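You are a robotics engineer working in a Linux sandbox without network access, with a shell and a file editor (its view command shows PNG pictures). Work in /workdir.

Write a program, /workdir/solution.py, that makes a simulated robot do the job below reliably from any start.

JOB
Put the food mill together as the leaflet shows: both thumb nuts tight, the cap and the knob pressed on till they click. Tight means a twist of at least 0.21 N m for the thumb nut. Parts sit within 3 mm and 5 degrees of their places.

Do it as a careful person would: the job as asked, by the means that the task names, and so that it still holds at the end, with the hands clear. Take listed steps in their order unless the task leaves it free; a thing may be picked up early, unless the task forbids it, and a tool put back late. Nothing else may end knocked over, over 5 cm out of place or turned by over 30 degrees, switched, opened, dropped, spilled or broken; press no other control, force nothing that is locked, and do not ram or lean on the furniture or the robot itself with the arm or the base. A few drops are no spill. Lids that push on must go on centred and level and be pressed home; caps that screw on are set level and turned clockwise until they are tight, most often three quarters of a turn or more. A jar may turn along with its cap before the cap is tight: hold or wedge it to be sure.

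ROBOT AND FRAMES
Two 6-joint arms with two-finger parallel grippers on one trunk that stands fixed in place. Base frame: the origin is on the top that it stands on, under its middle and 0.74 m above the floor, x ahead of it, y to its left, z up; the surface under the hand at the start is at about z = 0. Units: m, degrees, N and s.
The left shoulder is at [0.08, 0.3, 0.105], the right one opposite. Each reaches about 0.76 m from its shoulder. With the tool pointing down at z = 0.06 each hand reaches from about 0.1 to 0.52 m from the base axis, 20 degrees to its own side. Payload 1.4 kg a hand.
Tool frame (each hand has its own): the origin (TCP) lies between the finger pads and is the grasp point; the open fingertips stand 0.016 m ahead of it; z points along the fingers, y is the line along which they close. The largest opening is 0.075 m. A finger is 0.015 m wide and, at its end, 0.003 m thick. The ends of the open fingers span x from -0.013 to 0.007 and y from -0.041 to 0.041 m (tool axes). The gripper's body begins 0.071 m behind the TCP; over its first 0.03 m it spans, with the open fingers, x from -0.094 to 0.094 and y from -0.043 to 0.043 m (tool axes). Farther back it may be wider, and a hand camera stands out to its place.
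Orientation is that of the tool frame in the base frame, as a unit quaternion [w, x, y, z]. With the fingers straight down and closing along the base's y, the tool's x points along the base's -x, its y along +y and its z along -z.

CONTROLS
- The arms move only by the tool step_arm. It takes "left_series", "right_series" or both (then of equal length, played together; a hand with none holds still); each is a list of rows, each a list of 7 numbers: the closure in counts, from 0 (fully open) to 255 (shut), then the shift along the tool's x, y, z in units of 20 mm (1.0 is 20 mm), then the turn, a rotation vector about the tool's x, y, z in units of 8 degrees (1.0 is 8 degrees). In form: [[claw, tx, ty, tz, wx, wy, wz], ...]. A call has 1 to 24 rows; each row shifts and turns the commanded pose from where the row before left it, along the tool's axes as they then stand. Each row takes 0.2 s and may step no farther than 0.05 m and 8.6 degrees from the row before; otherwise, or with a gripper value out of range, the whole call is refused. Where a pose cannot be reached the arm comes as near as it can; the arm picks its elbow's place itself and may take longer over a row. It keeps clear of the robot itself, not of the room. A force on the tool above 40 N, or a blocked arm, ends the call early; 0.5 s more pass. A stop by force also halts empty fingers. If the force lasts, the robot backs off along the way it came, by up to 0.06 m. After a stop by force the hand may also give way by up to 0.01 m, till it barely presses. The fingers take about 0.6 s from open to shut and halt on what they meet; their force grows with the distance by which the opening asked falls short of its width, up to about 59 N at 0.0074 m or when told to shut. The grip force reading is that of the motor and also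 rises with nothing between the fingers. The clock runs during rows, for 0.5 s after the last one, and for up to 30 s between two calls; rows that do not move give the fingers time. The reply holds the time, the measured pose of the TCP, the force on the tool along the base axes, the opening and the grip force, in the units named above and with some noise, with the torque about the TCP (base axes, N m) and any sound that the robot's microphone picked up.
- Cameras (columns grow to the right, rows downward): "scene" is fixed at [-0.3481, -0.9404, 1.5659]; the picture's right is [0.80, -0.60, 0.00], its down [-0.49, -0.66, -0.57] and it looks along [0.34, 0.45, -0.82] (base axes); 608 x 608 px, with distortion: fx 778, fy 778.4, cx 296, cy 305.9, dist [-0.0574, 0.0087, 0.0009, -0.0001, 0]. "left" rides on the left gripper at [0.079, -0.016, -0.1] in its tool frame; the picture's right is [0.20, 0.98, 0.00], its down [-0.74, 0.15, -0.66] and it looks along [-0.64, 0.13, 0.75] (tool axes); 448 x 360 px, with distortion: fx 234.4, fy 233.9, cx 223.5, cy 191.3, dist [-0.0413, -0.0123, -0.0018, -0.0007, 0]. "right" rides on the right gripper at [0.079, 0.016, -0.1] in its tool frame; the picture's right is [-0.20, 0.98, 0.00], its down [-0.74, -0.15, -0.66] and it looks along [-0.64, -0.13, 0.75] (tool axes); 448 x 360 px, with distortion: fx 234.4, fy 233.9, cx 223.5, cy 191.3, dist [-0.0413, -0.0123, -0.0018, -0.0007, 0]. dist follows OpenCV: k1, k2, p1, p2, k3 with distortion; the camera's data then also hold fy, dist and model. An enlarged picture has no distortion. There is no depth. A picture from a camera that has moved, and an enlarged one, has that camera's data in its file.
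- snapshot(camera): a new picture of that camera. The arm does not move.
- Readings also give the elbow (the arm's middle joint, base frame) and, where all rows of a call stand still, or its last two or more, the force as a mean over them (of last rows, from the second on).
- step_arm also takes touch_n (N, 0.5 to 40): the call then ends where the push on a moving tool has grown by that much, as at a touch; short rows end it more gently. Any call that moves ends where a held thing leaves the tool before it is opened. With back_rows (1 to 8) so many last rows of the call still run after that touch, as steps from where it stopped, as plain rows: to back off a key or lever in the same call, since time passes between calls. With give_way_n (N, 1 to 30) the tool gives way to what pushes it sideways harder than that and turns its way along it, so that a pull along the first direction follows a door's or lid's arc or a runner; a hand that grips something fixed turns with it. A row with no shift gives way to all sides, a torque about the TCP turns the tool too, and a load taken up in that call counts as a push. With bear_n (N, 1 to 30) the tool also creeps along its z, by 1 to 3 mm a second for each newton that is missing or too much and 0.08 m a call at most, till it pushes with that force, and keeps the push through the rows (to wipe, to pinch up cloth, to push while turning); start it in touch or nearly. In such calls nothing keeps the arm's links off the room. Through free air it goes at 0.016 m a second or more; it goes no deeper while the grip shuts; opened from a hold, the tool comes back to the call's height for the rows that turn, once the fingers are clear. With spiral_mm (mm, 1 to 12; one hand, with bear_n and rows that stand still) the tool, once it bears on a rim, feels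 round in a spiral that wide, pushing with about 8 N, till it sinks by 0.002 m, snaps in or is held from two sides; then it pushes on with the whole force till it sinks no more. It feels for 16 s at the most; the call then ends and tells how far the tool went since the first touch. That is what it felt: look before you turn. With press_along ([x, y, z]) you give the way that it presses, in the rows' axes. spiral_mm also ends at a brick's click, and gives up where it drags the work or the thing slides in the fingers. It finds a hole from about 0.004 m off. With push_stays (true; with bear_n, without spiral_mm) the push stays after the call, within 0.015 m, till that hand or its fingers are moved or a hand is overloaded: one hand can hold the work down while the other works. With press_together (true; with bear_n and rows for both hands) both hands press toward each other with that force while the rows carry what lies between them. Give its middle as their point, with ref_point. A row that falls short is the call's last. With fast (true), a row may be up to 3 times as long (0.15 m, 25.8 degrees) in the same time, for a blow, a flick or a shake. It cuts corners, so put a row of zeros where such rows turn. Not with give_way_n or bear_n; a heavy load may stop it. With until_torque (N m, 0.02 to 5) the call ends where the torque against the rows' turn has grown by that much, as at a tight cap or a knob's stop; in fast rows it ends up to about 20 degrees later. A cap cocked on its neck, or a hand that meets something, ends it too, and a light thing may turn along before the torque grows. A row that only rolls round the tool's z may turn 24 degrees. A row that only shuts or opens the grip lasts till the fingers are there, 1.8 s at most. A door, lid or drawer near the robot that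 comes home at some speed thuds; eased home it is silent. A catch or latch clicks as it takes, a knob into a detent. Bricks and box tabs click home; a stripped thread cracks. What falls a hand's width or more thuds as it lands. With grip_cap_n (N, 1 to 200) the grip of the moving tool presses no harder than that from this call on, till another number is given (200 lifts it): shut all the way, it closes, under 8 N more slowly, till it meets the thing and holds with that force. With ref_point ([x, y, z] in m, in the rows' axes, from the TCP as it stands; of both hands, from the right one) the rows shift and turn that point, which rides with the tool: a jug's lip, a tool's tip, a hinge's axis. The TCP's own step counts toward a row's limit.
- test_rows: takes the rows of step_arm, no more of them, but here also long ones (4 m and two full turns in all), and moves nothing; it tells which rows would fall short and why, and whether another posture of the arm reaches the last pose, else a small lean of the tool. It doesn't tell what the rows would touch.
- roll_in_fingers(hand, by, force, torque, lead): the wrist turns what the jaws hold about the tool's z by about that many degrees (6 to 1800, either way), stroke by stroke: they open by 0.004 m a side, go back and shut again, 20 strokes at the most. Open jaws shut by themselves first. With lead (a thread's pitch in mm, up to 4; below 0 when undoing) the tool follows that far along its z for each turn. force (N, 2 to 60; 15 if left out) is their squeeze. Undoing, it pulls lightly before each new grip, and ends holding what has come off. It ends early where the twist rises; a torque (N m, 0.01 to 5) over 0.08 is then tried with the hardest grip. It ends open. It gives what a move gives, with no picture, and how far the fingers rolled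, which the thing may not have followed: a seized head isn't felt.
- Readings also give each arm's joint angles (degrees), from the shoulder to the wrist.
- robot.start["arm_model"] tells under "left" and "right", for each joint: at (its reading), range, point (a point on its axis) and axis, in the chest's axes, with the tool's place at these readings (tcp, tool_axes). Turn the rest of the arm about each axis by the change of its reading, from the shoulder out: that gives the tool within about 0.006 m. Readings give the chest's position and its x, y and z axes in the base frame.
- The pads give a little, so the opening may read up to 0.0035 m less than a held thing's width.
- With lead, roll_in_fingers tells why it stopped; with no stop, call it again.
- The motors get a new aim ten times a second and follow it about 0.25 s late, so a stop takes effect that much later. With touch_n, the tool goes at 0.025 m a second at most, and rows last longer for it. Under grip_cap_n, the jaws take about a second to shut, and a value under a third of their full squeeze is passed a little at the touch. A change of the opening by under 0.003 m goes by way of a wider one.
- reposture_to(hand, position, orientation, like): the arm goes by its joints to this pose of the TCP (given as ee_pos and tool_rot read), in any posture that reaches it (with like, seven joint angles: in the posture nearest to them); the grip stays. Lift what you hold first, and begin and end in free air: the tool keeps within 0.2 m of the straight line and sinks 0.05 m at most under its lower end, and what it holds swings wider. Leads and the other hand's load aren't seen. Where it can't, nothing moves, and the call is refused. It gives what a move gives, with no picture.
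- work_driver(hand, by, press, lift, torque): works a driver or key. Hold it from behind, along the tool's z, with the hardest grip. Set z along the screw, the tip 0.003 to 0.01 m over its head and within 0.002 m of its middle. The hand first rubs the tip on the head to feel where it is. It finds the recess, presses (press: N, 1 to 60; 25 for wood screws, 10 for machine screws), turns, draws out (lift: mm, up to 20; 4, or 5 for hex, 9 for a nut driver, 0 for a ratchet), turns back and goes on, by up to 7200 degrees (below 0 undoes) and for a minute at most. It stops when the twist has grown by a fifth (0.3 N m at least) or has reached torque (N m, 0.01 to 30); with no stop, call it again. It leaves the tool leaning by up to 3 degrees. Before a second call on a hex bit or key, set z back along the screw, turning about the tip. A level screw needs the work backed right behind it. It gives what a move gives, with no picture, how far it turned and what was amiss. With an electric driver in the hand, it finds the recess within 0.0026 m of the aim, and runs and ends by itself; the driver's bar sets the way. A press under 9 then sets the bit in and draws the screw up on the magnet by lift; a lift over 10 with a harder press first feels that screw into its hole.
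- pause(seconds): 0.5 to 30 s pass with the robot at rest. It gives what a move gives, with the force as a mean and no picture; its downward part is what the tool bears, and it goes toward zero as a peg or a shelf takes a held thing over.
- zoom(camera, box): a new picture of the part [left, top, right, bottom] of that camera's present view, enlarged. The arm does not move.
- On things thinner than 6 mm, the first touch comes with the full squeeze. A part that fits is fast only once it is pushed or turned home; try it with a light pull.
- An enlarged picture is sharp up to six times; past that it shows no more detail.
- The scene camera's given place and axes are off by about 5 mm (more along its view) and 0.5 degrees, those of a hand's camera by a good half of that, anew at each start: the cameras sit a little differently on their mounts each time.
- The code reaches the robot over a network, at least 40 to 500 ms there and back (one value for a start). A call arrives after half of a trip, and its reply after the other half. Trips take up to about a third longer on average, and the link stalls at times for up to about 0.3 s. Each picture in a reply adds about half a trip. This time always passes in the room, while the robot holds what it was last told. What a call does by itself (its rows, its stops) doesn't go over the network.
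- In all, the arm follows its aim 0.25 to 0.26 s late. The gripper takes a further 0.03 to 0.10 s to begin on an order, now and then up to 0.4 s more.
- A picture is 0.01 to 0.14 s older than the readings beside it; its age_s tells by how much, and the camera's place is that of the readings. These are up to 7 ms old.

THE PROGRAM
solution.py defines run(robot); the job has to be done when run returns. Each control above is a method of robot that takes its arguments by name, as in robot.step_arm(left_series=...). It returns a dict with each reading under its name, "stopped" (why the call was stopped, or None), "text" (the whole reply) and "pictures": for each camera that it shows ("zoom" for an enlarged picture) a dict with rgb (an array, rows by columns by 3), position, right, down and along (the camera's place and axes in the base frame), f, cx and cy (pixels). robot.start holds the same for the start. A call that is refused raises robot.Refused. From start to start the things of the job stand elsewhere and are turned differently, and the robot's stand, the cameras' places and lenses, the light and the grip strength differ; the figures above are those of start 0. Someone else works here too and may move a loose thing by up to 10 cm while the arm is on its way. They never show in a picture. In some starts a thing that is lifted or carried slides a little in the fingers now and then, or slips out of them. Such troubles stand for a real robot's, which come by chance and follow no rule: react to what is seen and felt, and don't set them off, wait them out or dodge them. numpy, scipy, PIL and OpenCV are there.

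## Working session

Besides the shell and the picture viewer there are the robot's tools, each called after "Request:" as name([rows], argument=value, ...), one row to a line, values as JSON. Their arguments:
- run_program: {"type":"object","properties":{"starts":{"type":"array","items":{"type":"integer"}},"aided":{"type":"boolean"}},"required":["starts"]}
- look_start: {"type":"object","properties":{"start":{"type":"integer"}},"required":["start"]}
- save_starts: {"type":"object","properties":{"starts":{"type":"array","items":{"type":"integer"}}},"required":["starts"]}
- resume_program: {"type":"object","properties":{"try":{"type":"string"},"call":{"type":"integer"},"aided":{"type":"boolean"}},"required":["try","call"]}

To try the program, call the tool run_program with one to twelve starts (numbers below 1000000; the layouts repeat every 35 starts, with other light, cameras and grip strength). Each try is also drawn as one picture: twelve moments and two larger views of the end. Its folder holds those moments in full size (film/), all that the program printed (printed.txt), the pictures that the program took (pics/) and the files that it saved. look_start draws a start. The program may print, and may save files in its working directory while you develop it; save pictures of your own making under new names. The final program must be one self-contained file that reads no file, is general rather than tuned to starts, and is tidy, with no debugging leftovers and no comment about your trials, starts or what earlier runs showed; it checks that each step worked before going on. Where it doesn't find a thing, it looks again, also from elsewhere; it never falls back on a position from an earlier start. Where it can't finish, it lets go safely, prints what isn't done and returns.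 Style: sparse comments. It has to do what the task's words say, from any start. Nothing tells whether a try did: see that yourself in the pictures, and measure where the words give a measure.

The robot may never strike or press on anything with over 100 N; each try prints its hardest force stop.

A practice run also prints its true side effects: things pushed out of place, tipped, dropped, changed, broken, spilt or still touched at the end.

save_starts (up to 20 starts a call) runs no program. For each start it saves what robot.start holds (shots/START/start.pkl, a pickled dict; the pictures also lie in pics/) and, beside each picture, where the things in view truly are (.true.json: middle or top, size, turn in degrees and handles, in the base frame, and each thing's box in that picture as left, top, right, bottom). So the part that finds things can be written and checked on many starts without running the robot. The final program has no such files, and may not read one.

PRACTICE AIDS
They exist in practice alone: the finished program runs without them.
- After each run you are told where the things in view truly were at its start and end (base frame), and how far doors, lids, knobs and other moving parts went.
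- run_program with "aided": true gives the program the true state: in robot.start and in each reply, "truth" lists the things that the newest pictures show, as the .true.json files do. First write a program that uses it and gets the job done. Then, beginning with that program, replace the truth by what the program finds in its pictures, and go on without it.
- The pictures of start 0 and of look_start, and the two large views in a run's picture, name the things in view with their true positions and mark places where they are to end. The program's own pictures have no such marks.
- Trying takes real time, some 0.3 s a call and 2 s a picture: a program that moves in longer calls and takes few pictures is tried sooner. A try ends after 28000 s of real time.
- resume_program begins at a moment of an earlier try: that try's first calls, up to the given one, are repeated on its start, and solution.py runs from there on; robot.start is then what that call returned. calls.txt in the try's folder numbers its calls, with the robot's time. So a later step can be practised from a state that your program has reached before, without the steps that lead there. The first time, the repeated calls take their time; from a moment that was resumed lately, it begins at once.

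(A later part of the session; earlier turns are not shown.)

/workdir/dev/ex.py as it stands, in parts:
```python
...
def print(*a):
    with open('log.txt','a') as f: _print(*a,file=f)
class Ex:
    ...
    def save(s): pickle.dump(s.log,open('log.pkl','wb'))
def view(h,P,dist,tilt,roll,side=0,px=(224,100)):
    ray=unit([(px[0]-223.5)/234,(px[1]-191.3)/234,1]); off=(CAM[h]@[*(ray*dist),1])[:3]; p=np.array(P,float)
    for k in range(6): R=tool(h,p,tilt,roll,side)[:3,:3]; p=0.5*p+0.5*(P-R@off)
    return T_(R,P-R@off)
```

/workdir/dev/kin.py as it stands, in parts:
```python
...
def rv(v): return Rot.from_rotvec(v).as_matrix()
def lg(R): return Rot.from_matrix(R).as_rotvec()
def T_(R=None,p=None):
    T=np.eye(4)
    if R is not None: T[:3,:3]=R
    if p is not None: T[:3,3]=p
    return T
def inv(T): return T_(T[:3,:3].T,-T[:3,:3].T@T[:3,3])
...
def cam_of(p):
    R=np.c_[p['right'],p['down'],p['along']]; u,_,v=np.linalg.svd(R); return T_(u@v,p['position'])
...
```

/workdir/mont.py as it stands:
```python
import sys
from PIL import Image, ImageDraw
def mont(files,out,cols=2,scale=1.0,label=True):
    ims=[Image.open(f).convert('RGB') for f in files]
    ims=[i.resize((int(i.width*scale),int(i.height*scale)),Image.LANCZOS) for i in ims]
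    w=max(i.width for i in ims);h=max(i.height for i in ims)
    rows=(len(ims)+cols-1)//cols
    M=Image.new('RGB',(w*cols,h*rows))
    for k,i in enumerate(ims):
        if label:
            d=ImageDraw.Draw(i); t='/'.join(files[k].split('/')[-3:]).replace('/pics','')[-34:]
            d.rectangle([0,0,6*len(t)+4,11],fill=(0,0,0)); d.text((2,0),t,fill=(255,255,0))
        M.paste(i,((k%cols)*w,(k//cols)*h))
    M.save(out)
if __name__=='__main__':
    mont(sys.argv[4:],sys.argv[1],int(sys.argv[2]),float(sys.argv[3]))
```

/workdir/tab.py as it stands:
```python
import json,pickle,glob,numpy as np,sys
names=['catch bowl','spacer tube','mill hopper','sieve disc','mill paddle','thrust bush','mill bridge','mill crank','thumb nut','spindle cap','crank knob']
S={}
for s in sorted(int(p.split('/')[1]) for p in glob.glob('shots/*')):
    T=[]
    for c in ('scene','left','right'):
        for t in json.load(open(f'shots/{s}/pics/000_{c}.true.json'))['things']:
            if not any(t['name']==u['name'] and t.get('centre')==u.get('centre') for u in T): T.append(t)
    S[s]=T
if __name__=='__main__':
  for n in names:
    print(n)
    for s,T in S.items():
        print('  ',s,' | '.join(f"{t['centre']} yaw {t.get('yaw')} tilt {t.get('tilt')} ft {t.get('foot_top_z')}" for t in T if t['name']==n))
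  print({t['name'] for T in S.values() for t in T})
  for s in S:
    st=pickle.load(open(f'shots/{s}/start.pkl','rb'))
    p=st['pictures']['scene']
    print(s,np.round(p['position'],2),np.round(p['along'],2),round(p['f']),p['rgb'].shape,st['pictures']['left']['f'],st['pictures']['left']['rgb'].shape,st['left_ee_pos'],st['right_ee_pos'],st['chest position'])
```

Request:
run_program(starts=[4,3], aided=true)

```text
start 4: the program ran to its end; ended at 131 s after 125 calls; force stops 0; side effects: none; picture: runs/005_start4/film.png
truly, at the start (base frame, m): catch bowl middle [0.392, -0.507, 0.039], turned -90.0 degrees; spacer tube middle [0.272, -0.447, 0.064], turned -90.0 degrees; spacer tube middle [0.207, -0.447, 0.064], turned -90.0 degrees; mill hopper middle [0.38, 0.023, 0.046], turned -90.0 degrees; sieve disc middle [0.232, -0.057, 0.028], turned -90.0 degrees; mill paddle middle [0.185, 0.11, 0.059], turned 6.0 degrees; thrust bush middle [0.252, -0.517, 0.03], turned 168.0 degrees; mill bridge middle [0.412, -0.262, 0.031], turned -90.0 degrees; mill crank middle [0.393, -0.637, 0.042], turned 0.0 degrees; thumb nut middle [0.41, -0.717, 0.009], turned 124.0 degrees; thumb nut middle [0.153, -0.498, 0.012], turned -19.0 degrees; spindle cap middle [0.122, -0.626, 0.009], turned -148.0 degrees; crank knob middle [0.217, -0.572, 0.037], turned 55.0 degrees; blue tea towel middle [0.407, 0.294, 0.019]; red napkin middle [0.353, 0.262, 0.035]; linen basket middle [0.427, 0.273, 0.033], turned 0.0 degrees
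truly, at the end (base frame, m): catch bowl middle [0.392, -0.507, 0.039], turned -90.0 degrees; spacer tube middle [0.272, -0.447, 0.064], turned -90.0 degrees; spacer tube middle [0.207, -0.447, 0.064], turned -90.0 degrees; mill hopper middle [0.38, 0.023, 0.046], turned -90.0 degrees; sieve disc middle [0.232, -0.057, 0.028], turned -90.0 degrees; mill paddle middle [0.185, 0.11, 0.059], turned 6.0 degrees; thrust bush middle [0.252, -0.517, 0.03], turned 168.0 degrees; mill bridge middle [0.412, -0.262, 0.031], turned -90.0 degrees; mill crank middle [0.393, -0.637, 0.042], turned 0.0 degrees; thumb nut middle [0.41, -0.717, 0.009], turned 124.0 degrees; thumb nut middle [0.153, -0.498, 0.012], turned -19.0 degrees; spindle cap middle [0.122, -0.626, 0.009], turned -148.0 degrees; crank knob middle [0.217, -0.572, 0.037], turned 55.0 degrees; blue tea towel middle [0.407, 0.294, 0.019]; red napkin middle [0.353, 0.262, 0.035]; linen basket middle [0.427, 0.273, 0.033], turned 0.0 degrees

start 3: the program ran to its end; ended at 68 s after 119 calls; force stops 0; side effects: none; picture: runs/005_start3/film.png
truly, at the start (base frame, m): catch bowl middle [0.392, -0.507, 0.039], turned -90.0 degrees; spacer tube middle [0.272, -0.447, 0.064], turned -90.0 degrees; spacer tube middle [0.207, -0.447, 0.064], turned -90.0 degrees; mill hopper middle [0.38, 0.023, 0.046], turned -90.0 degrees; sieve disc middle [0.19, -0.065, 0.028], turned -16.0 degrees; mill paddle middle [0.127, 0.095, 0.045], turned 93.0 degrees; thrust bush middle [0.135, -0.536, 0.014], turned -92.0 degrees; mill bridge middle [0.412, -0.262, 0.031], turned -90.0 degrees; mill crank middle [0.393, -0.637, 0.042], turned 0.0 degrees; thumb nut middle [0.178, -0.647, 0.025],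 turned 160.0 degrees; thumb nut middle [0.267, -0.636, 0.025], turned 82.0 degrees; spindle cap middle [0.244, -0.718, 0.009], turned 168.0 degrees; crank knob middle [0.369, -0.726, 0.021], turned 151.0 degrees; blue tea towel middle [0.407, 0.294, 0.019]; red napkin middle [0.353, 0.262, 0.035]; linen basket middle [0.427, 0.273, 0.033], turned 0.0 degrees
truly, at the end (base frame, m): catch bowl middle [0.392, -0.507, 0.039], turned -90.0 degrees; spacer tube middle [0.272, -0.447, 0.064], turned -90.0 degrees; spacer tube middle [0.207, -0.447, 0.064], turned -90.0 degrees; mill hopper middle [0.38, 0.023, 0.046], turned -90.0 degrees; sieve disc middle [0.19, -0.065, 0.028], turned -16.0 degrees; mill paddle middle [0.127, 0.095, 0.045], turned 93.0 degrees; thrust bush middle [0.135, -0.536, 0.014], turned -92.0 degrees; mill bridge middle [0.412, -0.262, 0.031], turned -90.0 degrees; mill crank middle [0.393, -0.637, 0.042], turned 0.0 degrees; thumb nut middle [0.178, -0.647, 0.025], turned 160.0 degrees; thumb nut middle [0.267, -0.636, 0.025], turned 82.0 degrees; spindle cap middle [0.244, -0.718, 0.009], turned 168.0 degrees; crank knob middle [0.369, -0.726, 0.021], turned 151.0 degrees; blue tea towel middle [0.407, 0.294, 0.019]; red napkin middle [0.353, 0.262, 0.035]; linen basket middle [0.427, 0.273, 0.033], turned 0.0 degrees
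```

```bash
cd /workdir; cat > dev/lg.py <<'E'
import pickle,glob,json,numpy as np
def load(run):
    L=pickle.load(open(f'/workdir/runs/{run}/log.pkl','rb'))
    F=sorted(f for f in glob.glob(f'/workdir/runs/{run}/pics/*.png') if not f.split('/')[-1].startswith('000'))
    assert len(L)==len(F),(len(L),len(F))
    for d,f in zip(L,F): d['file']=f
    return L
E
python3 - <<'E'
import sys; sys.path.insert(0,'dev')
from lg import *
from mont import mont
L=load('005_start4')
seen=set()
for d in L:
    for t in d['truth'] or []:
        if t['name'] not in seen and t['name'] in('mill foot','mill board','mill leaflet','shirt basket'): seen.add(t['name']); print(t)
print([(i,d['tag'],d['file'][-12:-9]) for i,d in enumerate(L) if d['tag']!='cal'])
from PIL import Image
for k,d in enumerate(L):
    if d['tag']=='leaf': Image.open(d['file']).rotate(180).save(f'/tmp/leaf{k}.png')
mont([f'/tmp/leaf{k}.png' for k,d in enumerate(L) if d['tag']=='leaf'],'/tmp/a.png',3)
Z=[d['file'] for d in L if d['tag'] not in('cal','leaf','hand','fing')]
mont(Z[:16],'/tmp/b.png',4);mont(Z[16:],'/tmp/c.png',4)
mont([d['file'] for d in L if d['tag'] in('hand','fing')],'/tmp/d.png',4,0.8)
E
```

```text
[(1, 'leaf', '005'), (2, 'leaf', '007'), (4, 'leaf', '010'), (5, 'leaf', '011'), (7, 'leaf', '014'), (8, 'leaf', '016'), (10, 'thumb nut', '019'), (12, 'thumb nut', '023'), (14, 'mill crank', '026'), (16, 'mill crank', '030'), (18, 'spindle cap', '033'), (20, 'spindle cap', '037'), (22, 'crank knob', '040'), (24, 'crank knob', '044'), (26, 'thrust bush', '047'), (28, 'thrust bush', '051'), (30, 'catch bowl', '054'), (32, 'catch bowl', '058'), (34, 'thumb nut', '061'), (36, 'thumb nut', '065'), (38, 'spacer tube', '068'), (40, 'spacer tube', '072'), (42, 'spacer tube', '075'), (44, 'spacer tube', '079'),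 (46, 'rod', '082'), (48, 'rod', '086'), (50, 'mill bridge', '089'), (52, 'mill bridge', '093'), (54, 'foot', '096'), (56, 'foot', '100'), (58, 'rod', '103'), (60, 'rod', '107'), (62, 'sieve disc', '110'), (64, 'sieve disc', '114'), (66, 'mill hopper', '117'), (68, 'mill hopper', '121'), (70, 'mill paddle', '124'), (72, 'mill paddle', '128'), (73, 'hand', '130'), (74, 'hand', '133'), (75, 'hand', '135'), (76, 'fing', '137'), (77, 'fing', '140'), (78, 'fing', '142'), (79, 'fing', '144'), (80, 'hand', '145')]
```

View /tmp/a.png

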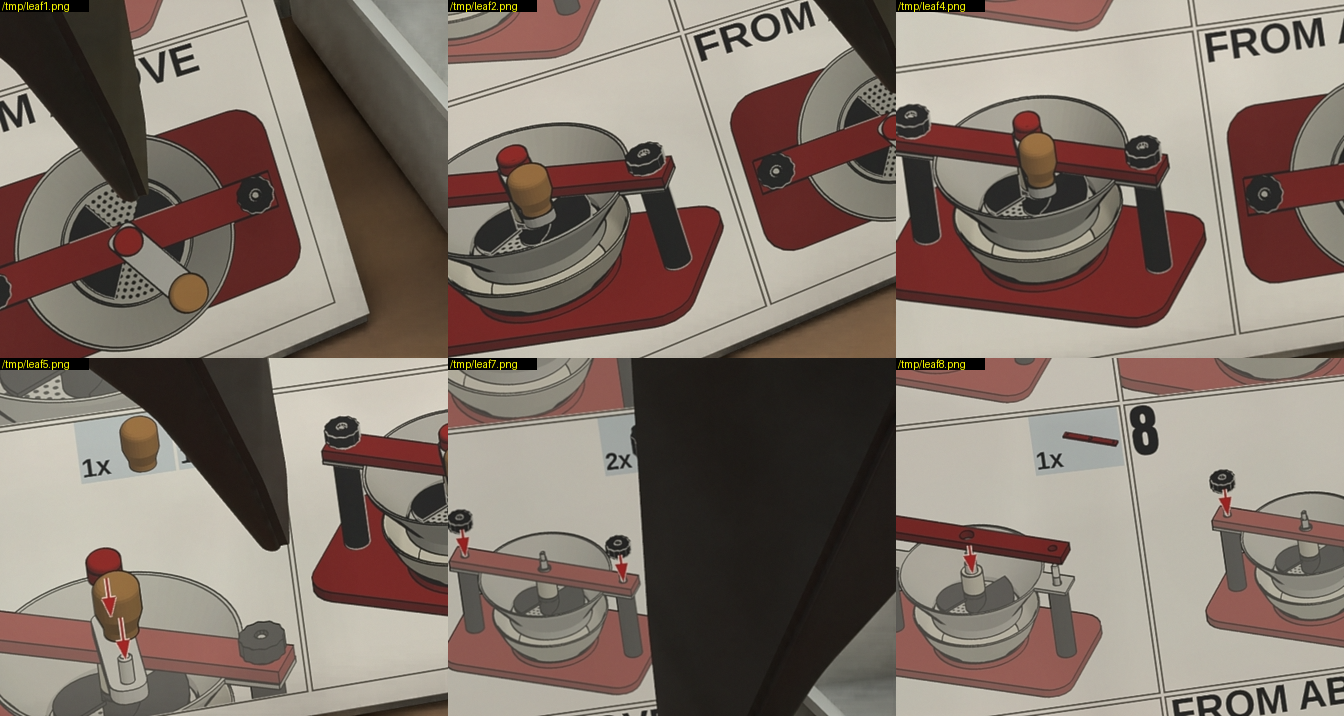

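View /tmp/b.png

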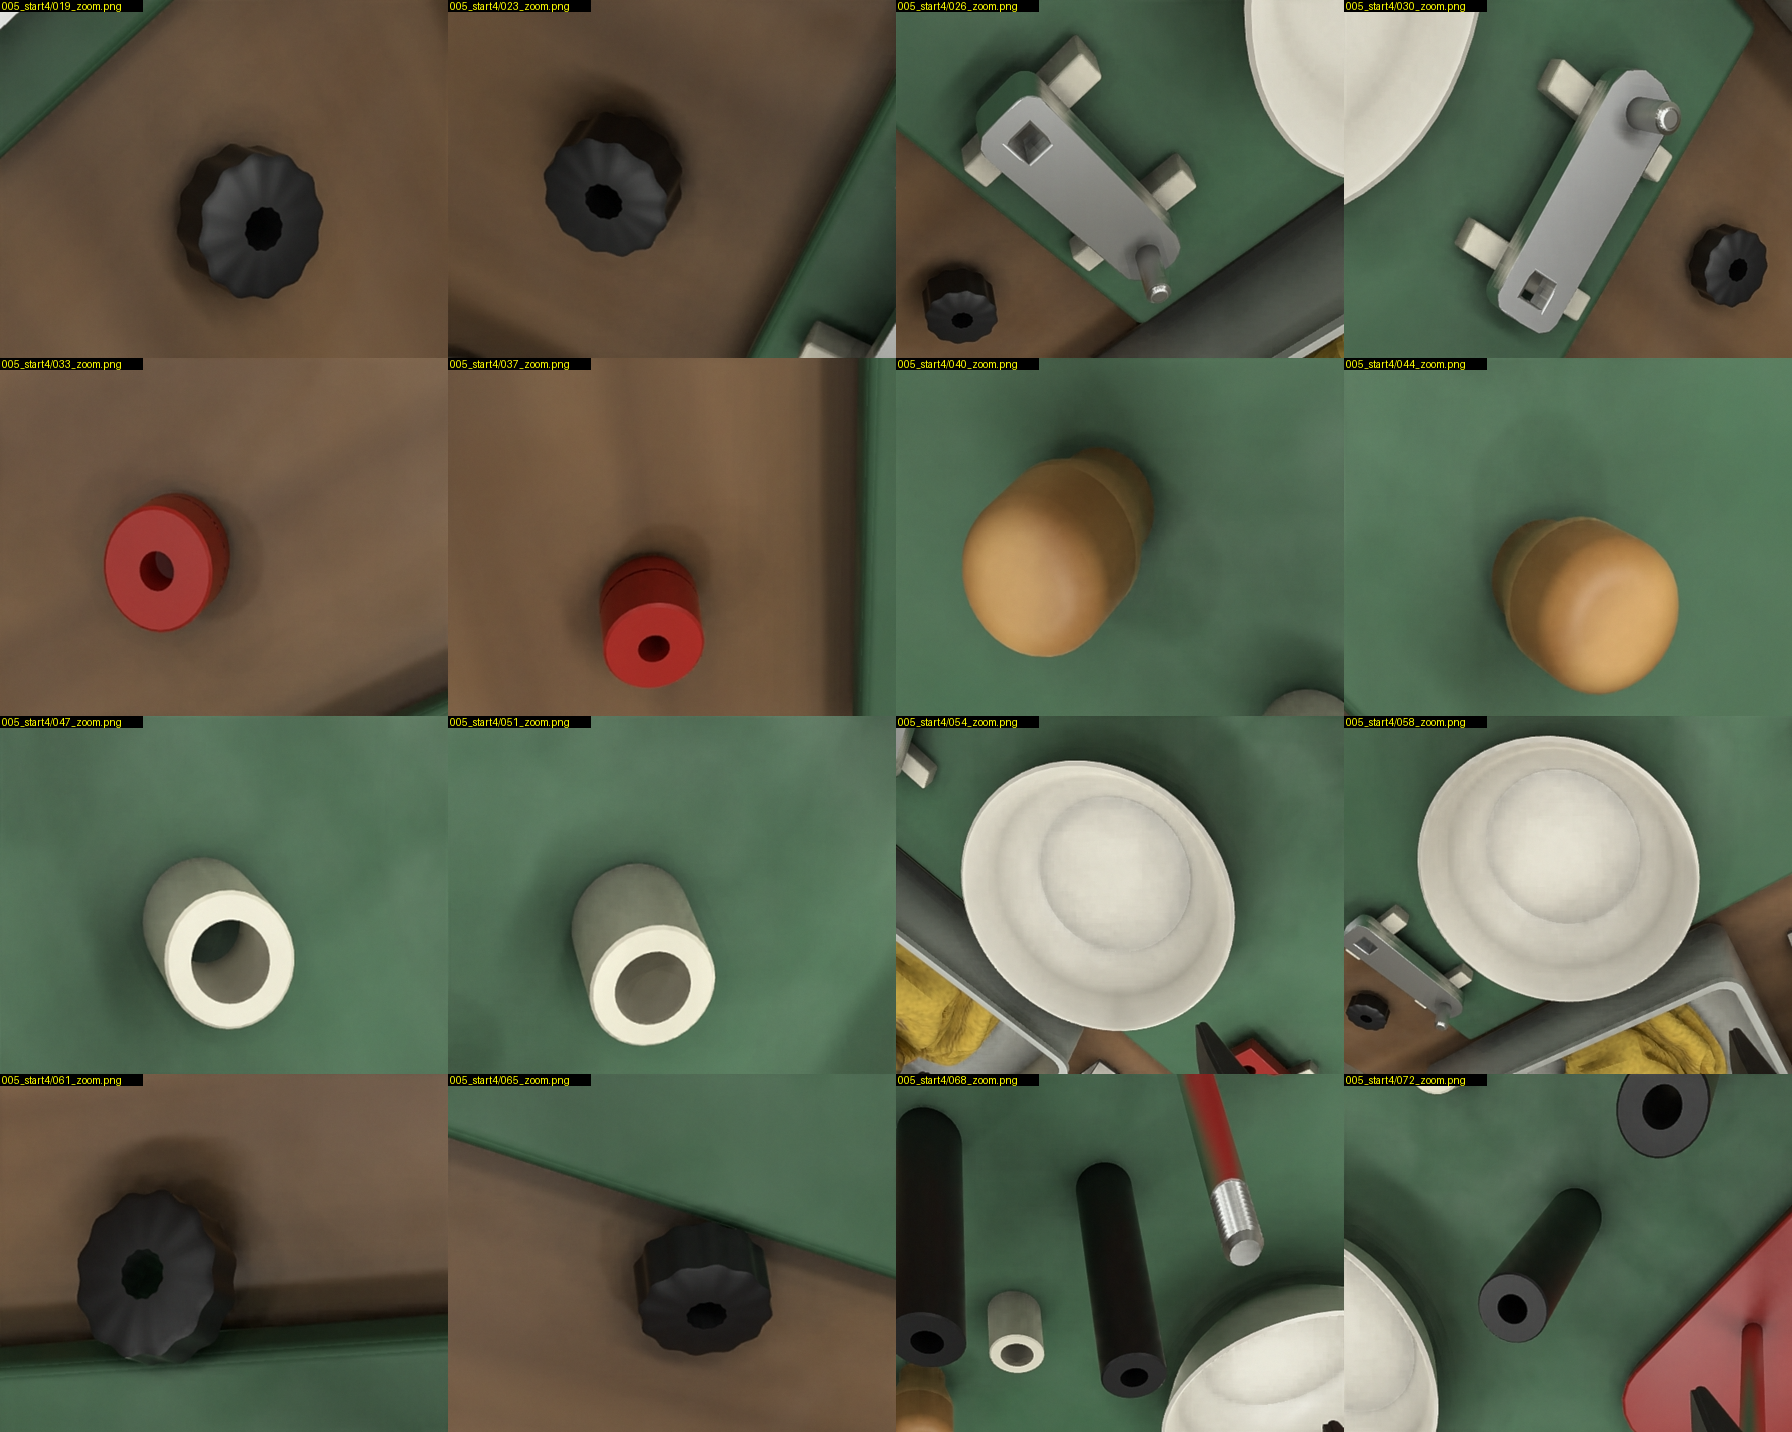

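View /tmp/c.png

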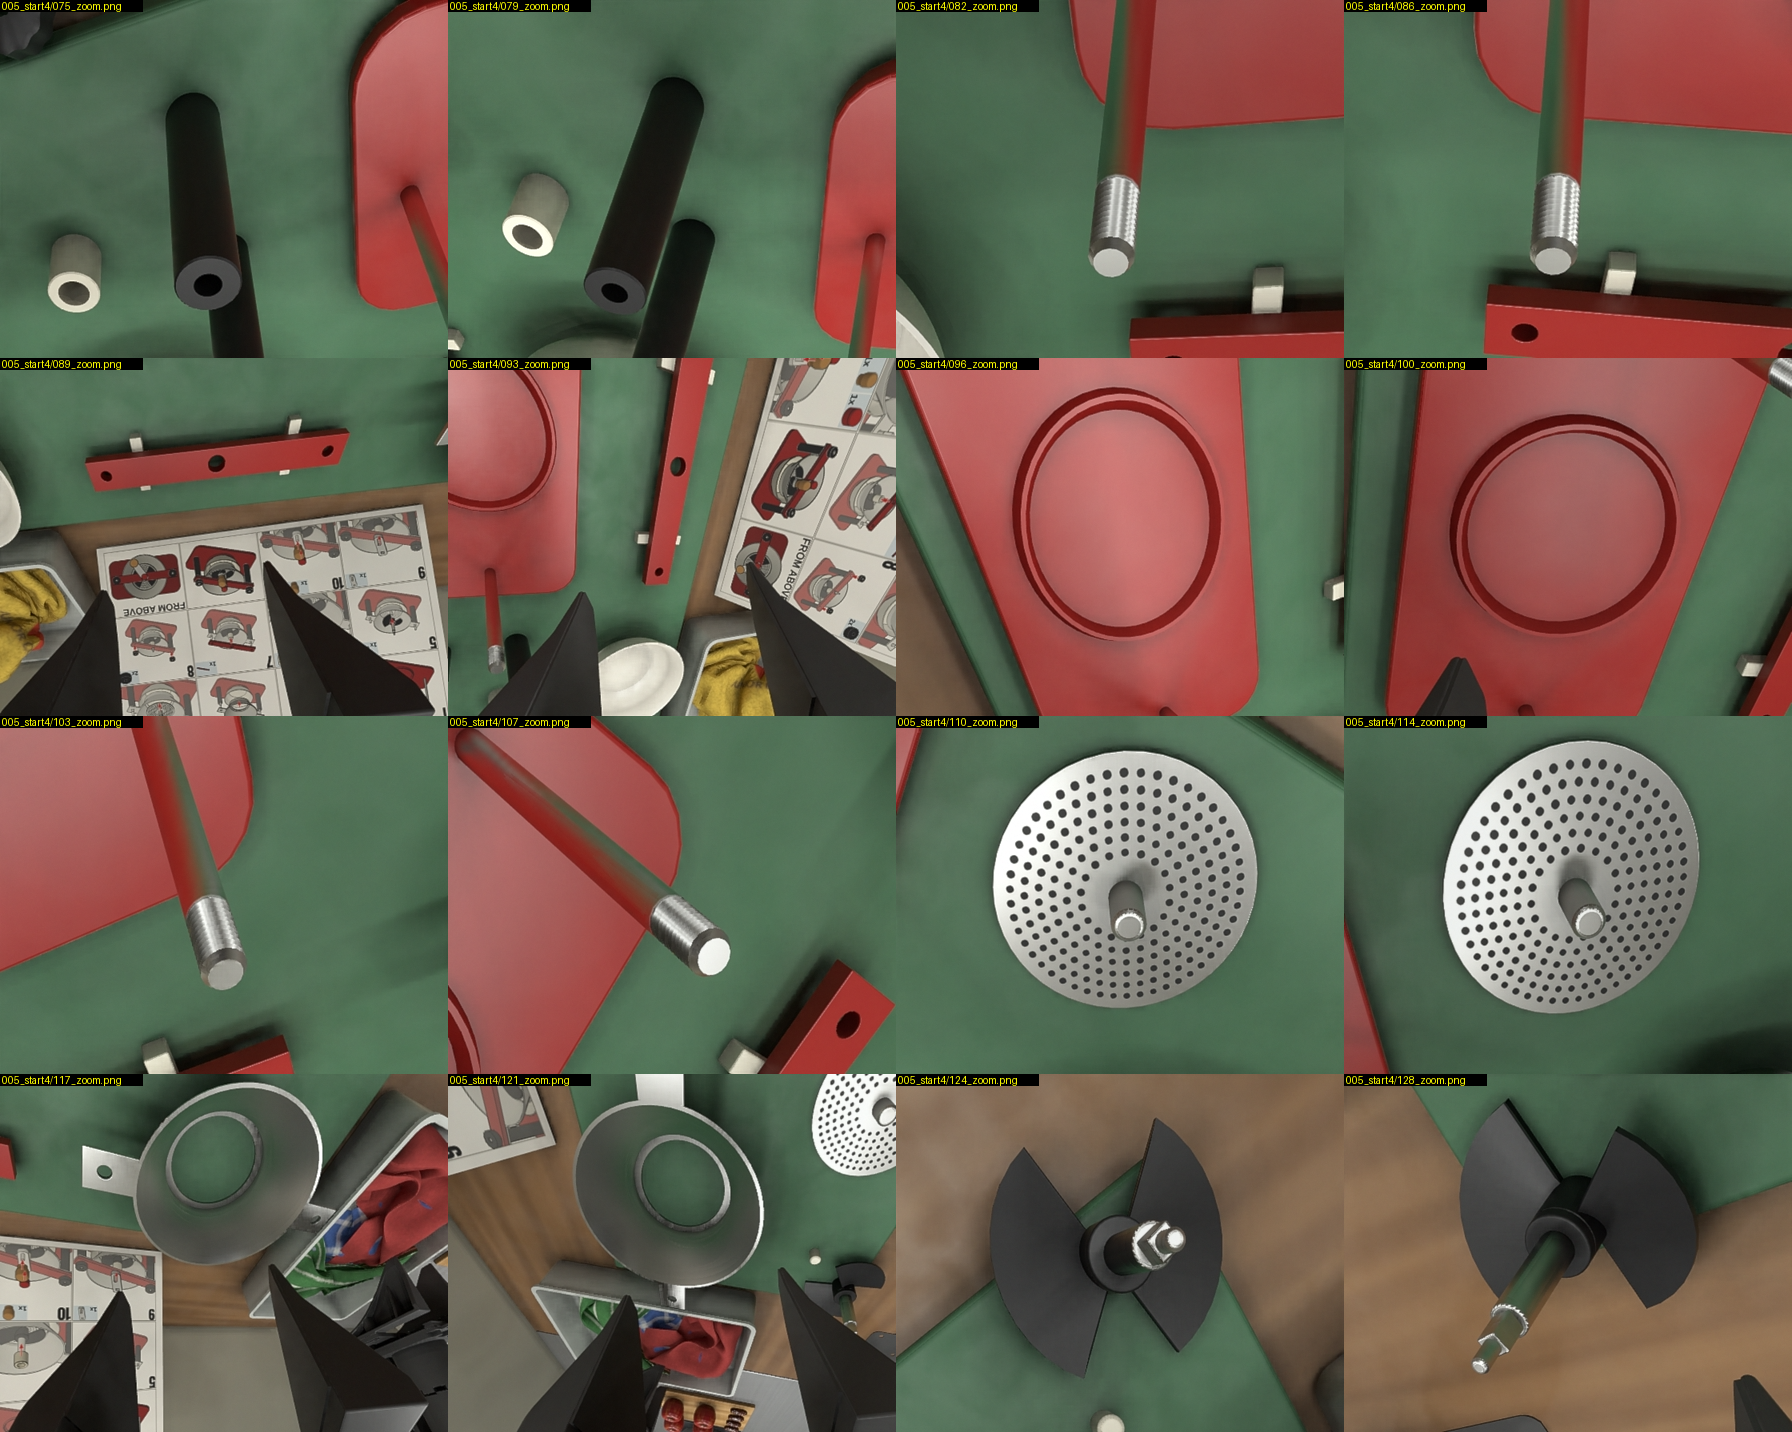

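View /tmp/d.png

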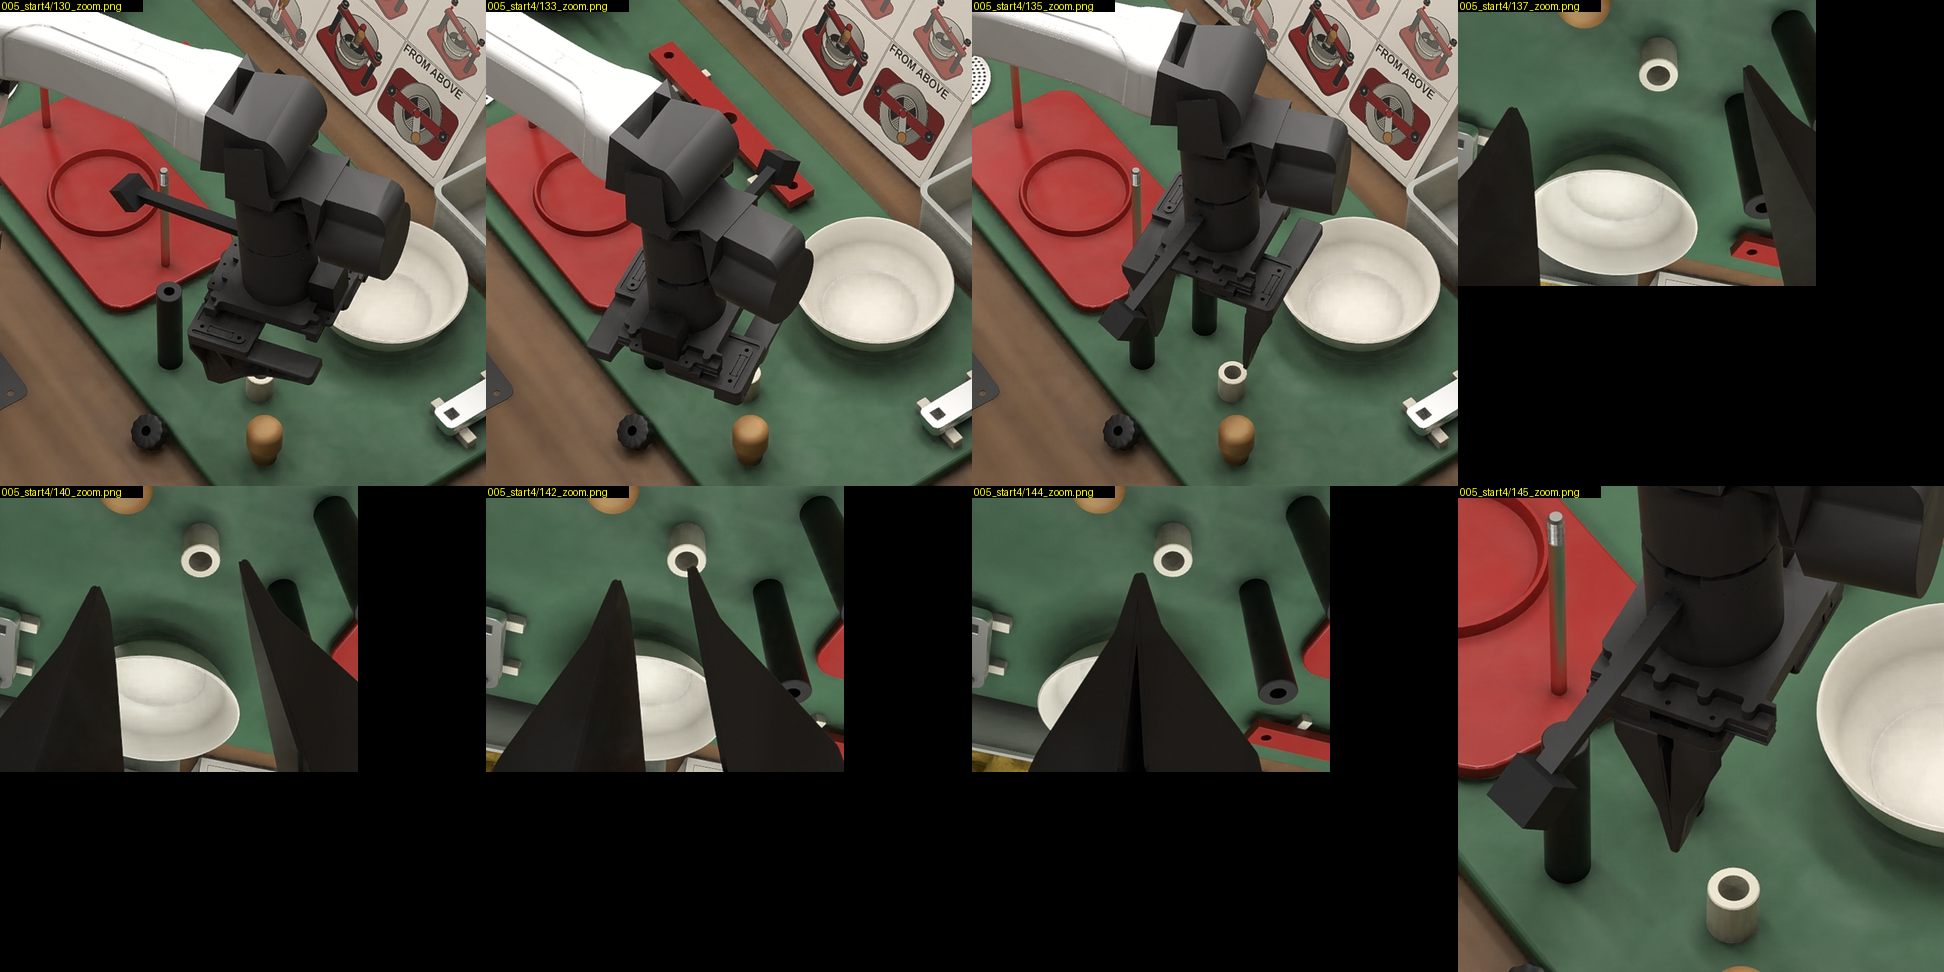

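```bash
cd /workdir
cat > dev/vis.py <<'E'
import numpy as np, cv2
from kin import *
cv2.setNumThreads(1)

class Mesh:
    def __init__(s,*solids):
        V=[];F=[];n=0
        for v,f in solids: V.append(np.asarray(v,float)/1000); F.append(np.asarray(f)+n); n+=len(v)
        s.V=np.vstack(V); s.F=F=np.vstack(F); a,b,c=(s.V[F[:,k]] for k in range(3))
        N=np.cross(b-a,c-a); A=np.linalg.norm(N,axis=1); ok=A>1e-13
        s.F=F=F[ok]; s.N=N[ok]/A[ok,None]; s.off=(s.N*a[ok]).sum(1)
        E=np.sort(np.vstack([F[:,[0,1]],F[:,[1,2]],F[:,[2,0]]]),1); own=np.tile(np.arange(len(F)),3)
        o=np.lexsort(E.T); E=E[o]; own=own[o]; k=np.flatnonzero((E[1:]==E[:-1]).all(1))
        s.E=E[k]; s.EF=np.c_[own[k],own[k+1]]
        s.sharp=(s.N[s.EF[:,0]]*s.N[s.EF[:,1]]).sum(1)<np.cos(38*D)
        s.mid=(s.V.min(0)+s.V.max(0))/2; s.rad=np.linalg.norm(s.V-s.mid,axis=1).max()

def loft(rings,closed=False):
    m,n=len(rings),len(rings[0]); V=np.vstack(rings); i=np.arange(n); j=(i+1)%n; F=[]
    for k in range(m if closed else m-1):
        a,b=k*n,(k+1)%m*n; F+=[np.c_[a+i,a+j,b+j],np.c_[a+i,b+j,b+i]]
    if not closed:
        V=np.vstack([V,np.mean(rings[0],0),np.mean(rings[-1],0)]); a=(m-1)*n
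        F+=[np.c_[j,i,i*0+m*n],np.c_[a+i,a+j,i*0+m*n+1]]
    return V,np.vstack(F)
def ring(r,z,n=32,at=(0,0)):
    a=np.arange(n)*2*np.pi/n; r=r*(1+np.pi**2/(3*n*n))
    return np.c_[at[0]+r*np.cos(a),at[1]+r*np.sin(a),np.full(n,float(z))]
def lathe(prof,n=32,at=(0,0),closed=False): return loft([ring(r,z,n,at) for r,z in prof],closed)
def rect(a,b,z,at=(0,0),r=0,n=5):
    P=[]
    for k,(u,v) in enumerate([(1,1),(-1,1),(-1,-1),(1,-1)]):
        for t in (np.linspace(0,1,n+1) if r else [0]):
            w=(k+t)*np.pi/2; P.append([at[0]+u*(a-r)+r*np.cos(w),at[1]+v*(b-r)+r*np.sin(w),z])
    return np.array(P)
def slab(a,b,z0,z1,at=(0,0),r=0,n=5): return loft([rect(a,b,z0,at,r,n),rect(a,b,z1,at,r,n)])

class View:
    def __init__(s,p,C=None):
        img=np.asarray(p['rgb']); s.f=p['f']; s.c=np.array([p['cx'],p['cy']])
        if p.get('dist') is not None:
            K=np.array([[s.f,0,s.c[0]],[0,p['fy'],s.c[1]],[0,0,1]]); N=K.copy(); N[1,1]=s.f
            img=cv2.undistort(img,K,np.asarray(p['dist']),None,N)
        s.rgb=img; s.h,s.w=img.shape[:2]; s.C=cam_of(p) if C is None else C; s.hide=[]
    def pix(s,Pc): return s.c+s.f*Pc[...,:2]/np.maximum(Pc[...,2:],1e-3)
    def project(s,P): return s.pix(move(inv(s.C),P))
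    def ray(s,u):
        u=(np.asarray(u,float)-s.c)/s.f; return np.concatenate([u,np.ones_like(u[...,:1])],-1)@s.C[:3,:3].T
    def on_plane(s,u,z):
        d=s.ray(u); return s.C[:3,3]+d*(z-s.C[2,3])/d[...,2:]
def move(T,P): return np.asarray(P)@T[:3,:3].T+T[:3,3]

def hidden(P,mesh,M,eps=0.0004):
    """Which camera-frame points P lie behind the mesh posed at M (camera frame)."""
    out=np.zeros(len(P),bool); c=move(M,mesh.mid); d=P/np.linalg.norm(P,axis=1)[:,None]
    near=np.flatnonzero(np.linalg.norm(np.cross(d,c),axis=1)<mesh.rad)
    if not len(near): return out
    eye=inv(M)[:3,3]; V=move(M,mesh.V)[mesh.F[mesh.N@eye-mesh.off>1e-6]]
    if not len(V): return out
    W=np.linalg.inv(V.transpose(0,2,1)).astype(np.float32); Q=(P[near]-eps*d[near]).T.astype(np.float32)
    a,b,c=W[:,0]@Q,W[:,1]@Q,W[:,2]@Q
    out[near]=((np.minimum(np.minimum(a,b),c)>=-1e-6)&(a+b+c>1)).any(0)
    return out

def contour(view,mesh,M,count=300,gap=3.0):
    eye=inv(M)[:3,3]; fr=(mesh.N@eye>mesh.off)[mesh.EF]; sil=fr[:,0]!=fr[:,1]
    k=np.flatnonzero(sil|(mesh.sharp&fr[:,0])); E=mesh.E[k]; Vc=move(M,mesh.V); a,b=Vc[E[:,0]],Vc[E[:,1]]
    L=np.minimum(np.linalg.norm(view.pix(a)-view.pix(b),axis=1),600)*(np.maximum(a[:,2],b[:,2])>0.03)
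    cum=np.cumsum(L); step=max(gap,cum[-1]/count); t=np.arange(step/2,cum[-1],step); e=np.searchsorted(cum,t)
    fr=(1-(cum[e]-t)/L[e])[:,None]; P=a[e]+fr*(b[e]-a[e]); u=view.pix(P)
    ok=(P[:,2]>0.03)&(u[:,0]>3)&(u[:,1]>3)&(u[:,0]<view.w-4)&(u[:,1]<view.h-4)
    ok[ok]=~hidden(P[ok],mesh,M)
    for m,Mo in view.hide:
        if ok.any(): ok[ok]=~hidden(P[ok],m,Mo,0.002)
    e,fr,P,u=e[ok],fr[ok],P[ok],u[ok]
    t=view.pix(P+1e-3*(b[e]-a[e]))-u; t/=np.linalg.norm(t,axis=1)[:,None]+1e-15
    return dict(E=E[e],fr=fr,X=move(inv(M),P),u=u,n=np.c_[t[:,1],-t[:,0]],sil=sil[k][e])

def edges(view,S,reach,keep=4,img=None,floor=2.5):
    """Colour steps along each sample's normal: offsets (px) and strengths."""
    img=view.rgb if img is None else img; u,n=S['u'],S['n']; t=np.c_[-n[:,1],n[:,0]]
    o=np.arange(-int(reach)-3,int(reach)+4,dtype=float); prof=0
    src=img.astype(np.float32)
    for w in (-1.3,0,1.3):
        g=(u[:,None]+w*t[:,None]+o[None,:,None]*n[:,None]).astype(np.float32)
        prof=prof+cv2.remap(src,g[...,0],g[...,1],cv2.INTER_LINEAR,borderMode=cv2.BORDER_REPLICATE).reshape(len(u),len(o),-1)/3
    g=np.linalg.norm(2*(prof[:,3:-1]-prof[:,1:-3])+0.5*(prof[:,4:]-prof[:,:-4]),axis=2)/6; o=o[3:-3]
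    l,m,r=g[:,:-2],g[:,1:-1],g[:,2:]; pk=np.where((m>=l)&(m>r)&(m>floor),m,0)
    k=np.argsort(-pk,1)[:,:keep]; i=np.arange(len(u))[:,None]
    off=o[k]+0.5*(l-r)[i,k]/np.minimum((l-2*m+r)[i,k],-1e-6); st=pk[i,k]
    S['off']=np.where(st>0,off,1e3); S['st']=st
    return S

def match(view,S,P,scale):
    """Residual to the likeliest edge of each sample, and its robust weight."""
    r=S['off']-((view.pix(P)-S['u'])*S['n']).sum(1)[:,None]
    w=np.minimum(S['st']/10,1)*np.sqrt(S['st']/(S['st'].max(1,keepdims=True)+1e-9))/(1+(r/scale)**2)**2
    k=w.argmax(1); i=np.arange(len(r)); return r[i,k],w[i,k]
def slope(view,S,P):
    n=S['n']; return view.f/P[:,2:]*np.c_[n,-(n*P[:,:2]).sum(1)/P[:,2]]

def nudge(T,x,c):
    R=rv(x[3:]); return T_(R@T[:3,:3],R@(T[:3,3]-c)+c+x[:3])
def fit(views,mesh,T,sig,reaches=(12,6,3),count=300,pivot=None,noise=1.0):
    """Pose of the mesh that best explains the edges; sig: prior spread (m, rad) in the world's axes."""
    T0=T; c=move(T,mesh.mid if pivot is None else pivot); x=np.zeros(6); info=np.diag(1/np.square(sig)) if np.ndim(sig)==1 else sig
    H=info; sc=0; n=0
    for reach in reaches:
        SS=[(v,contour(v,mesh,inv(v.C)@T,count)) for v in views]; SS=[(v,edges(v,S,reach)) for v,S in SS if len(S['u'])]
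        if not SS: return T,0.0,H,0
        for scale in np.maximum(np.array([0.7,0.5,0.35,0.25])*reach,0.9):
            H=info.copy(); g=-info@x; good=n=0
            for v,S in SS:
                W=move(T,S['X']); P=move(inv(v.C),W); r,w=match(v,S,P,scale); G=slope(v,S,P)@v.C[:3,:3].T
                J=np.c_[G,np.cross(W-c-x[:3],G)]; n+=len(r); good+=(np.minimum(3*w,1)*(abs(r)<1.5)).sum()
                w=w/(noise*scale)**2; H+=J.T@(J*w[:,None]); g+=J.T@(w*r)
            d=np.linalg.solve(H,g); x=np.r_[x[:3]+d[:3],lg(rv(d[3:])@rv(x[3:]))]; T=nudge(T0,x,c); sc=good/n
    return T,sc,H,n

def draw(view,items,scale=1):
    im=cv2.resize(view.rgb,None,fx=scale,fy=scale,interpolation=cv2.INTER_CUBIC)
    for mesh,T in items:
        S=contour(view,mesh,inv(view.C)@T,1500,3/scale)
        for u in np.round((S['u']+0.5)*scale-0.5).astype(int): im[u[1],u[0]]=(0,255,255)
    return im
E
cat > t1.py <<'E'
import sys; sys.path.insert(0,'dev')
from vis import *
from lg import *
import pickle
from PIL import Image
st=pickle.load(open('shots/1/start.pkl','rb'))
v=View(st['pictures']['scene'])
def ortho(v,z,y0,res=0.001):
    xs=np.arange(0.62,-0.08,-res); ys=np.arange(y0+0.6,y0-0.6,-res)
    P=np.stack(np.broadcast_arrays(xs[:,None],ys[None],z),-1); u=v.project(P).astype(np.float32)
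    im=cv2.remap(v.rgb,u[...,0],u[...,1],cv2.INTER_CUBIC)
    for i,x in enumerate(xs):
        if round(x*1000)%100==0: im[i,::4]=255; cv2.putText(im,f'{x:.1f}',(0,i),0,.4,(255,255,0))
    for i,y in enumerate(ys):
        if round((y-y0)*1000)%100==0: im[::4,i]=255; cv2.putText(im,f'{y-y0:.1f}',(i,10),0,.4,(255,255,0))
    return im
v2=View(pickle.load(open('shots/4/start.pkl','rb'))['pictures']['scene'])
Image.fromarray(np.vstack([ortho(v,0.026,0.038),ortho(v2,0.016,-0.262)])).save('/tmp/a.png')
for d in load('005_start3'):
    for t in d['truth'] or []:
        if t['name'] in('mill foot','mill board'): print(t)
E
python3 t1.py | sort | uniq
```

```text
(no output)
```

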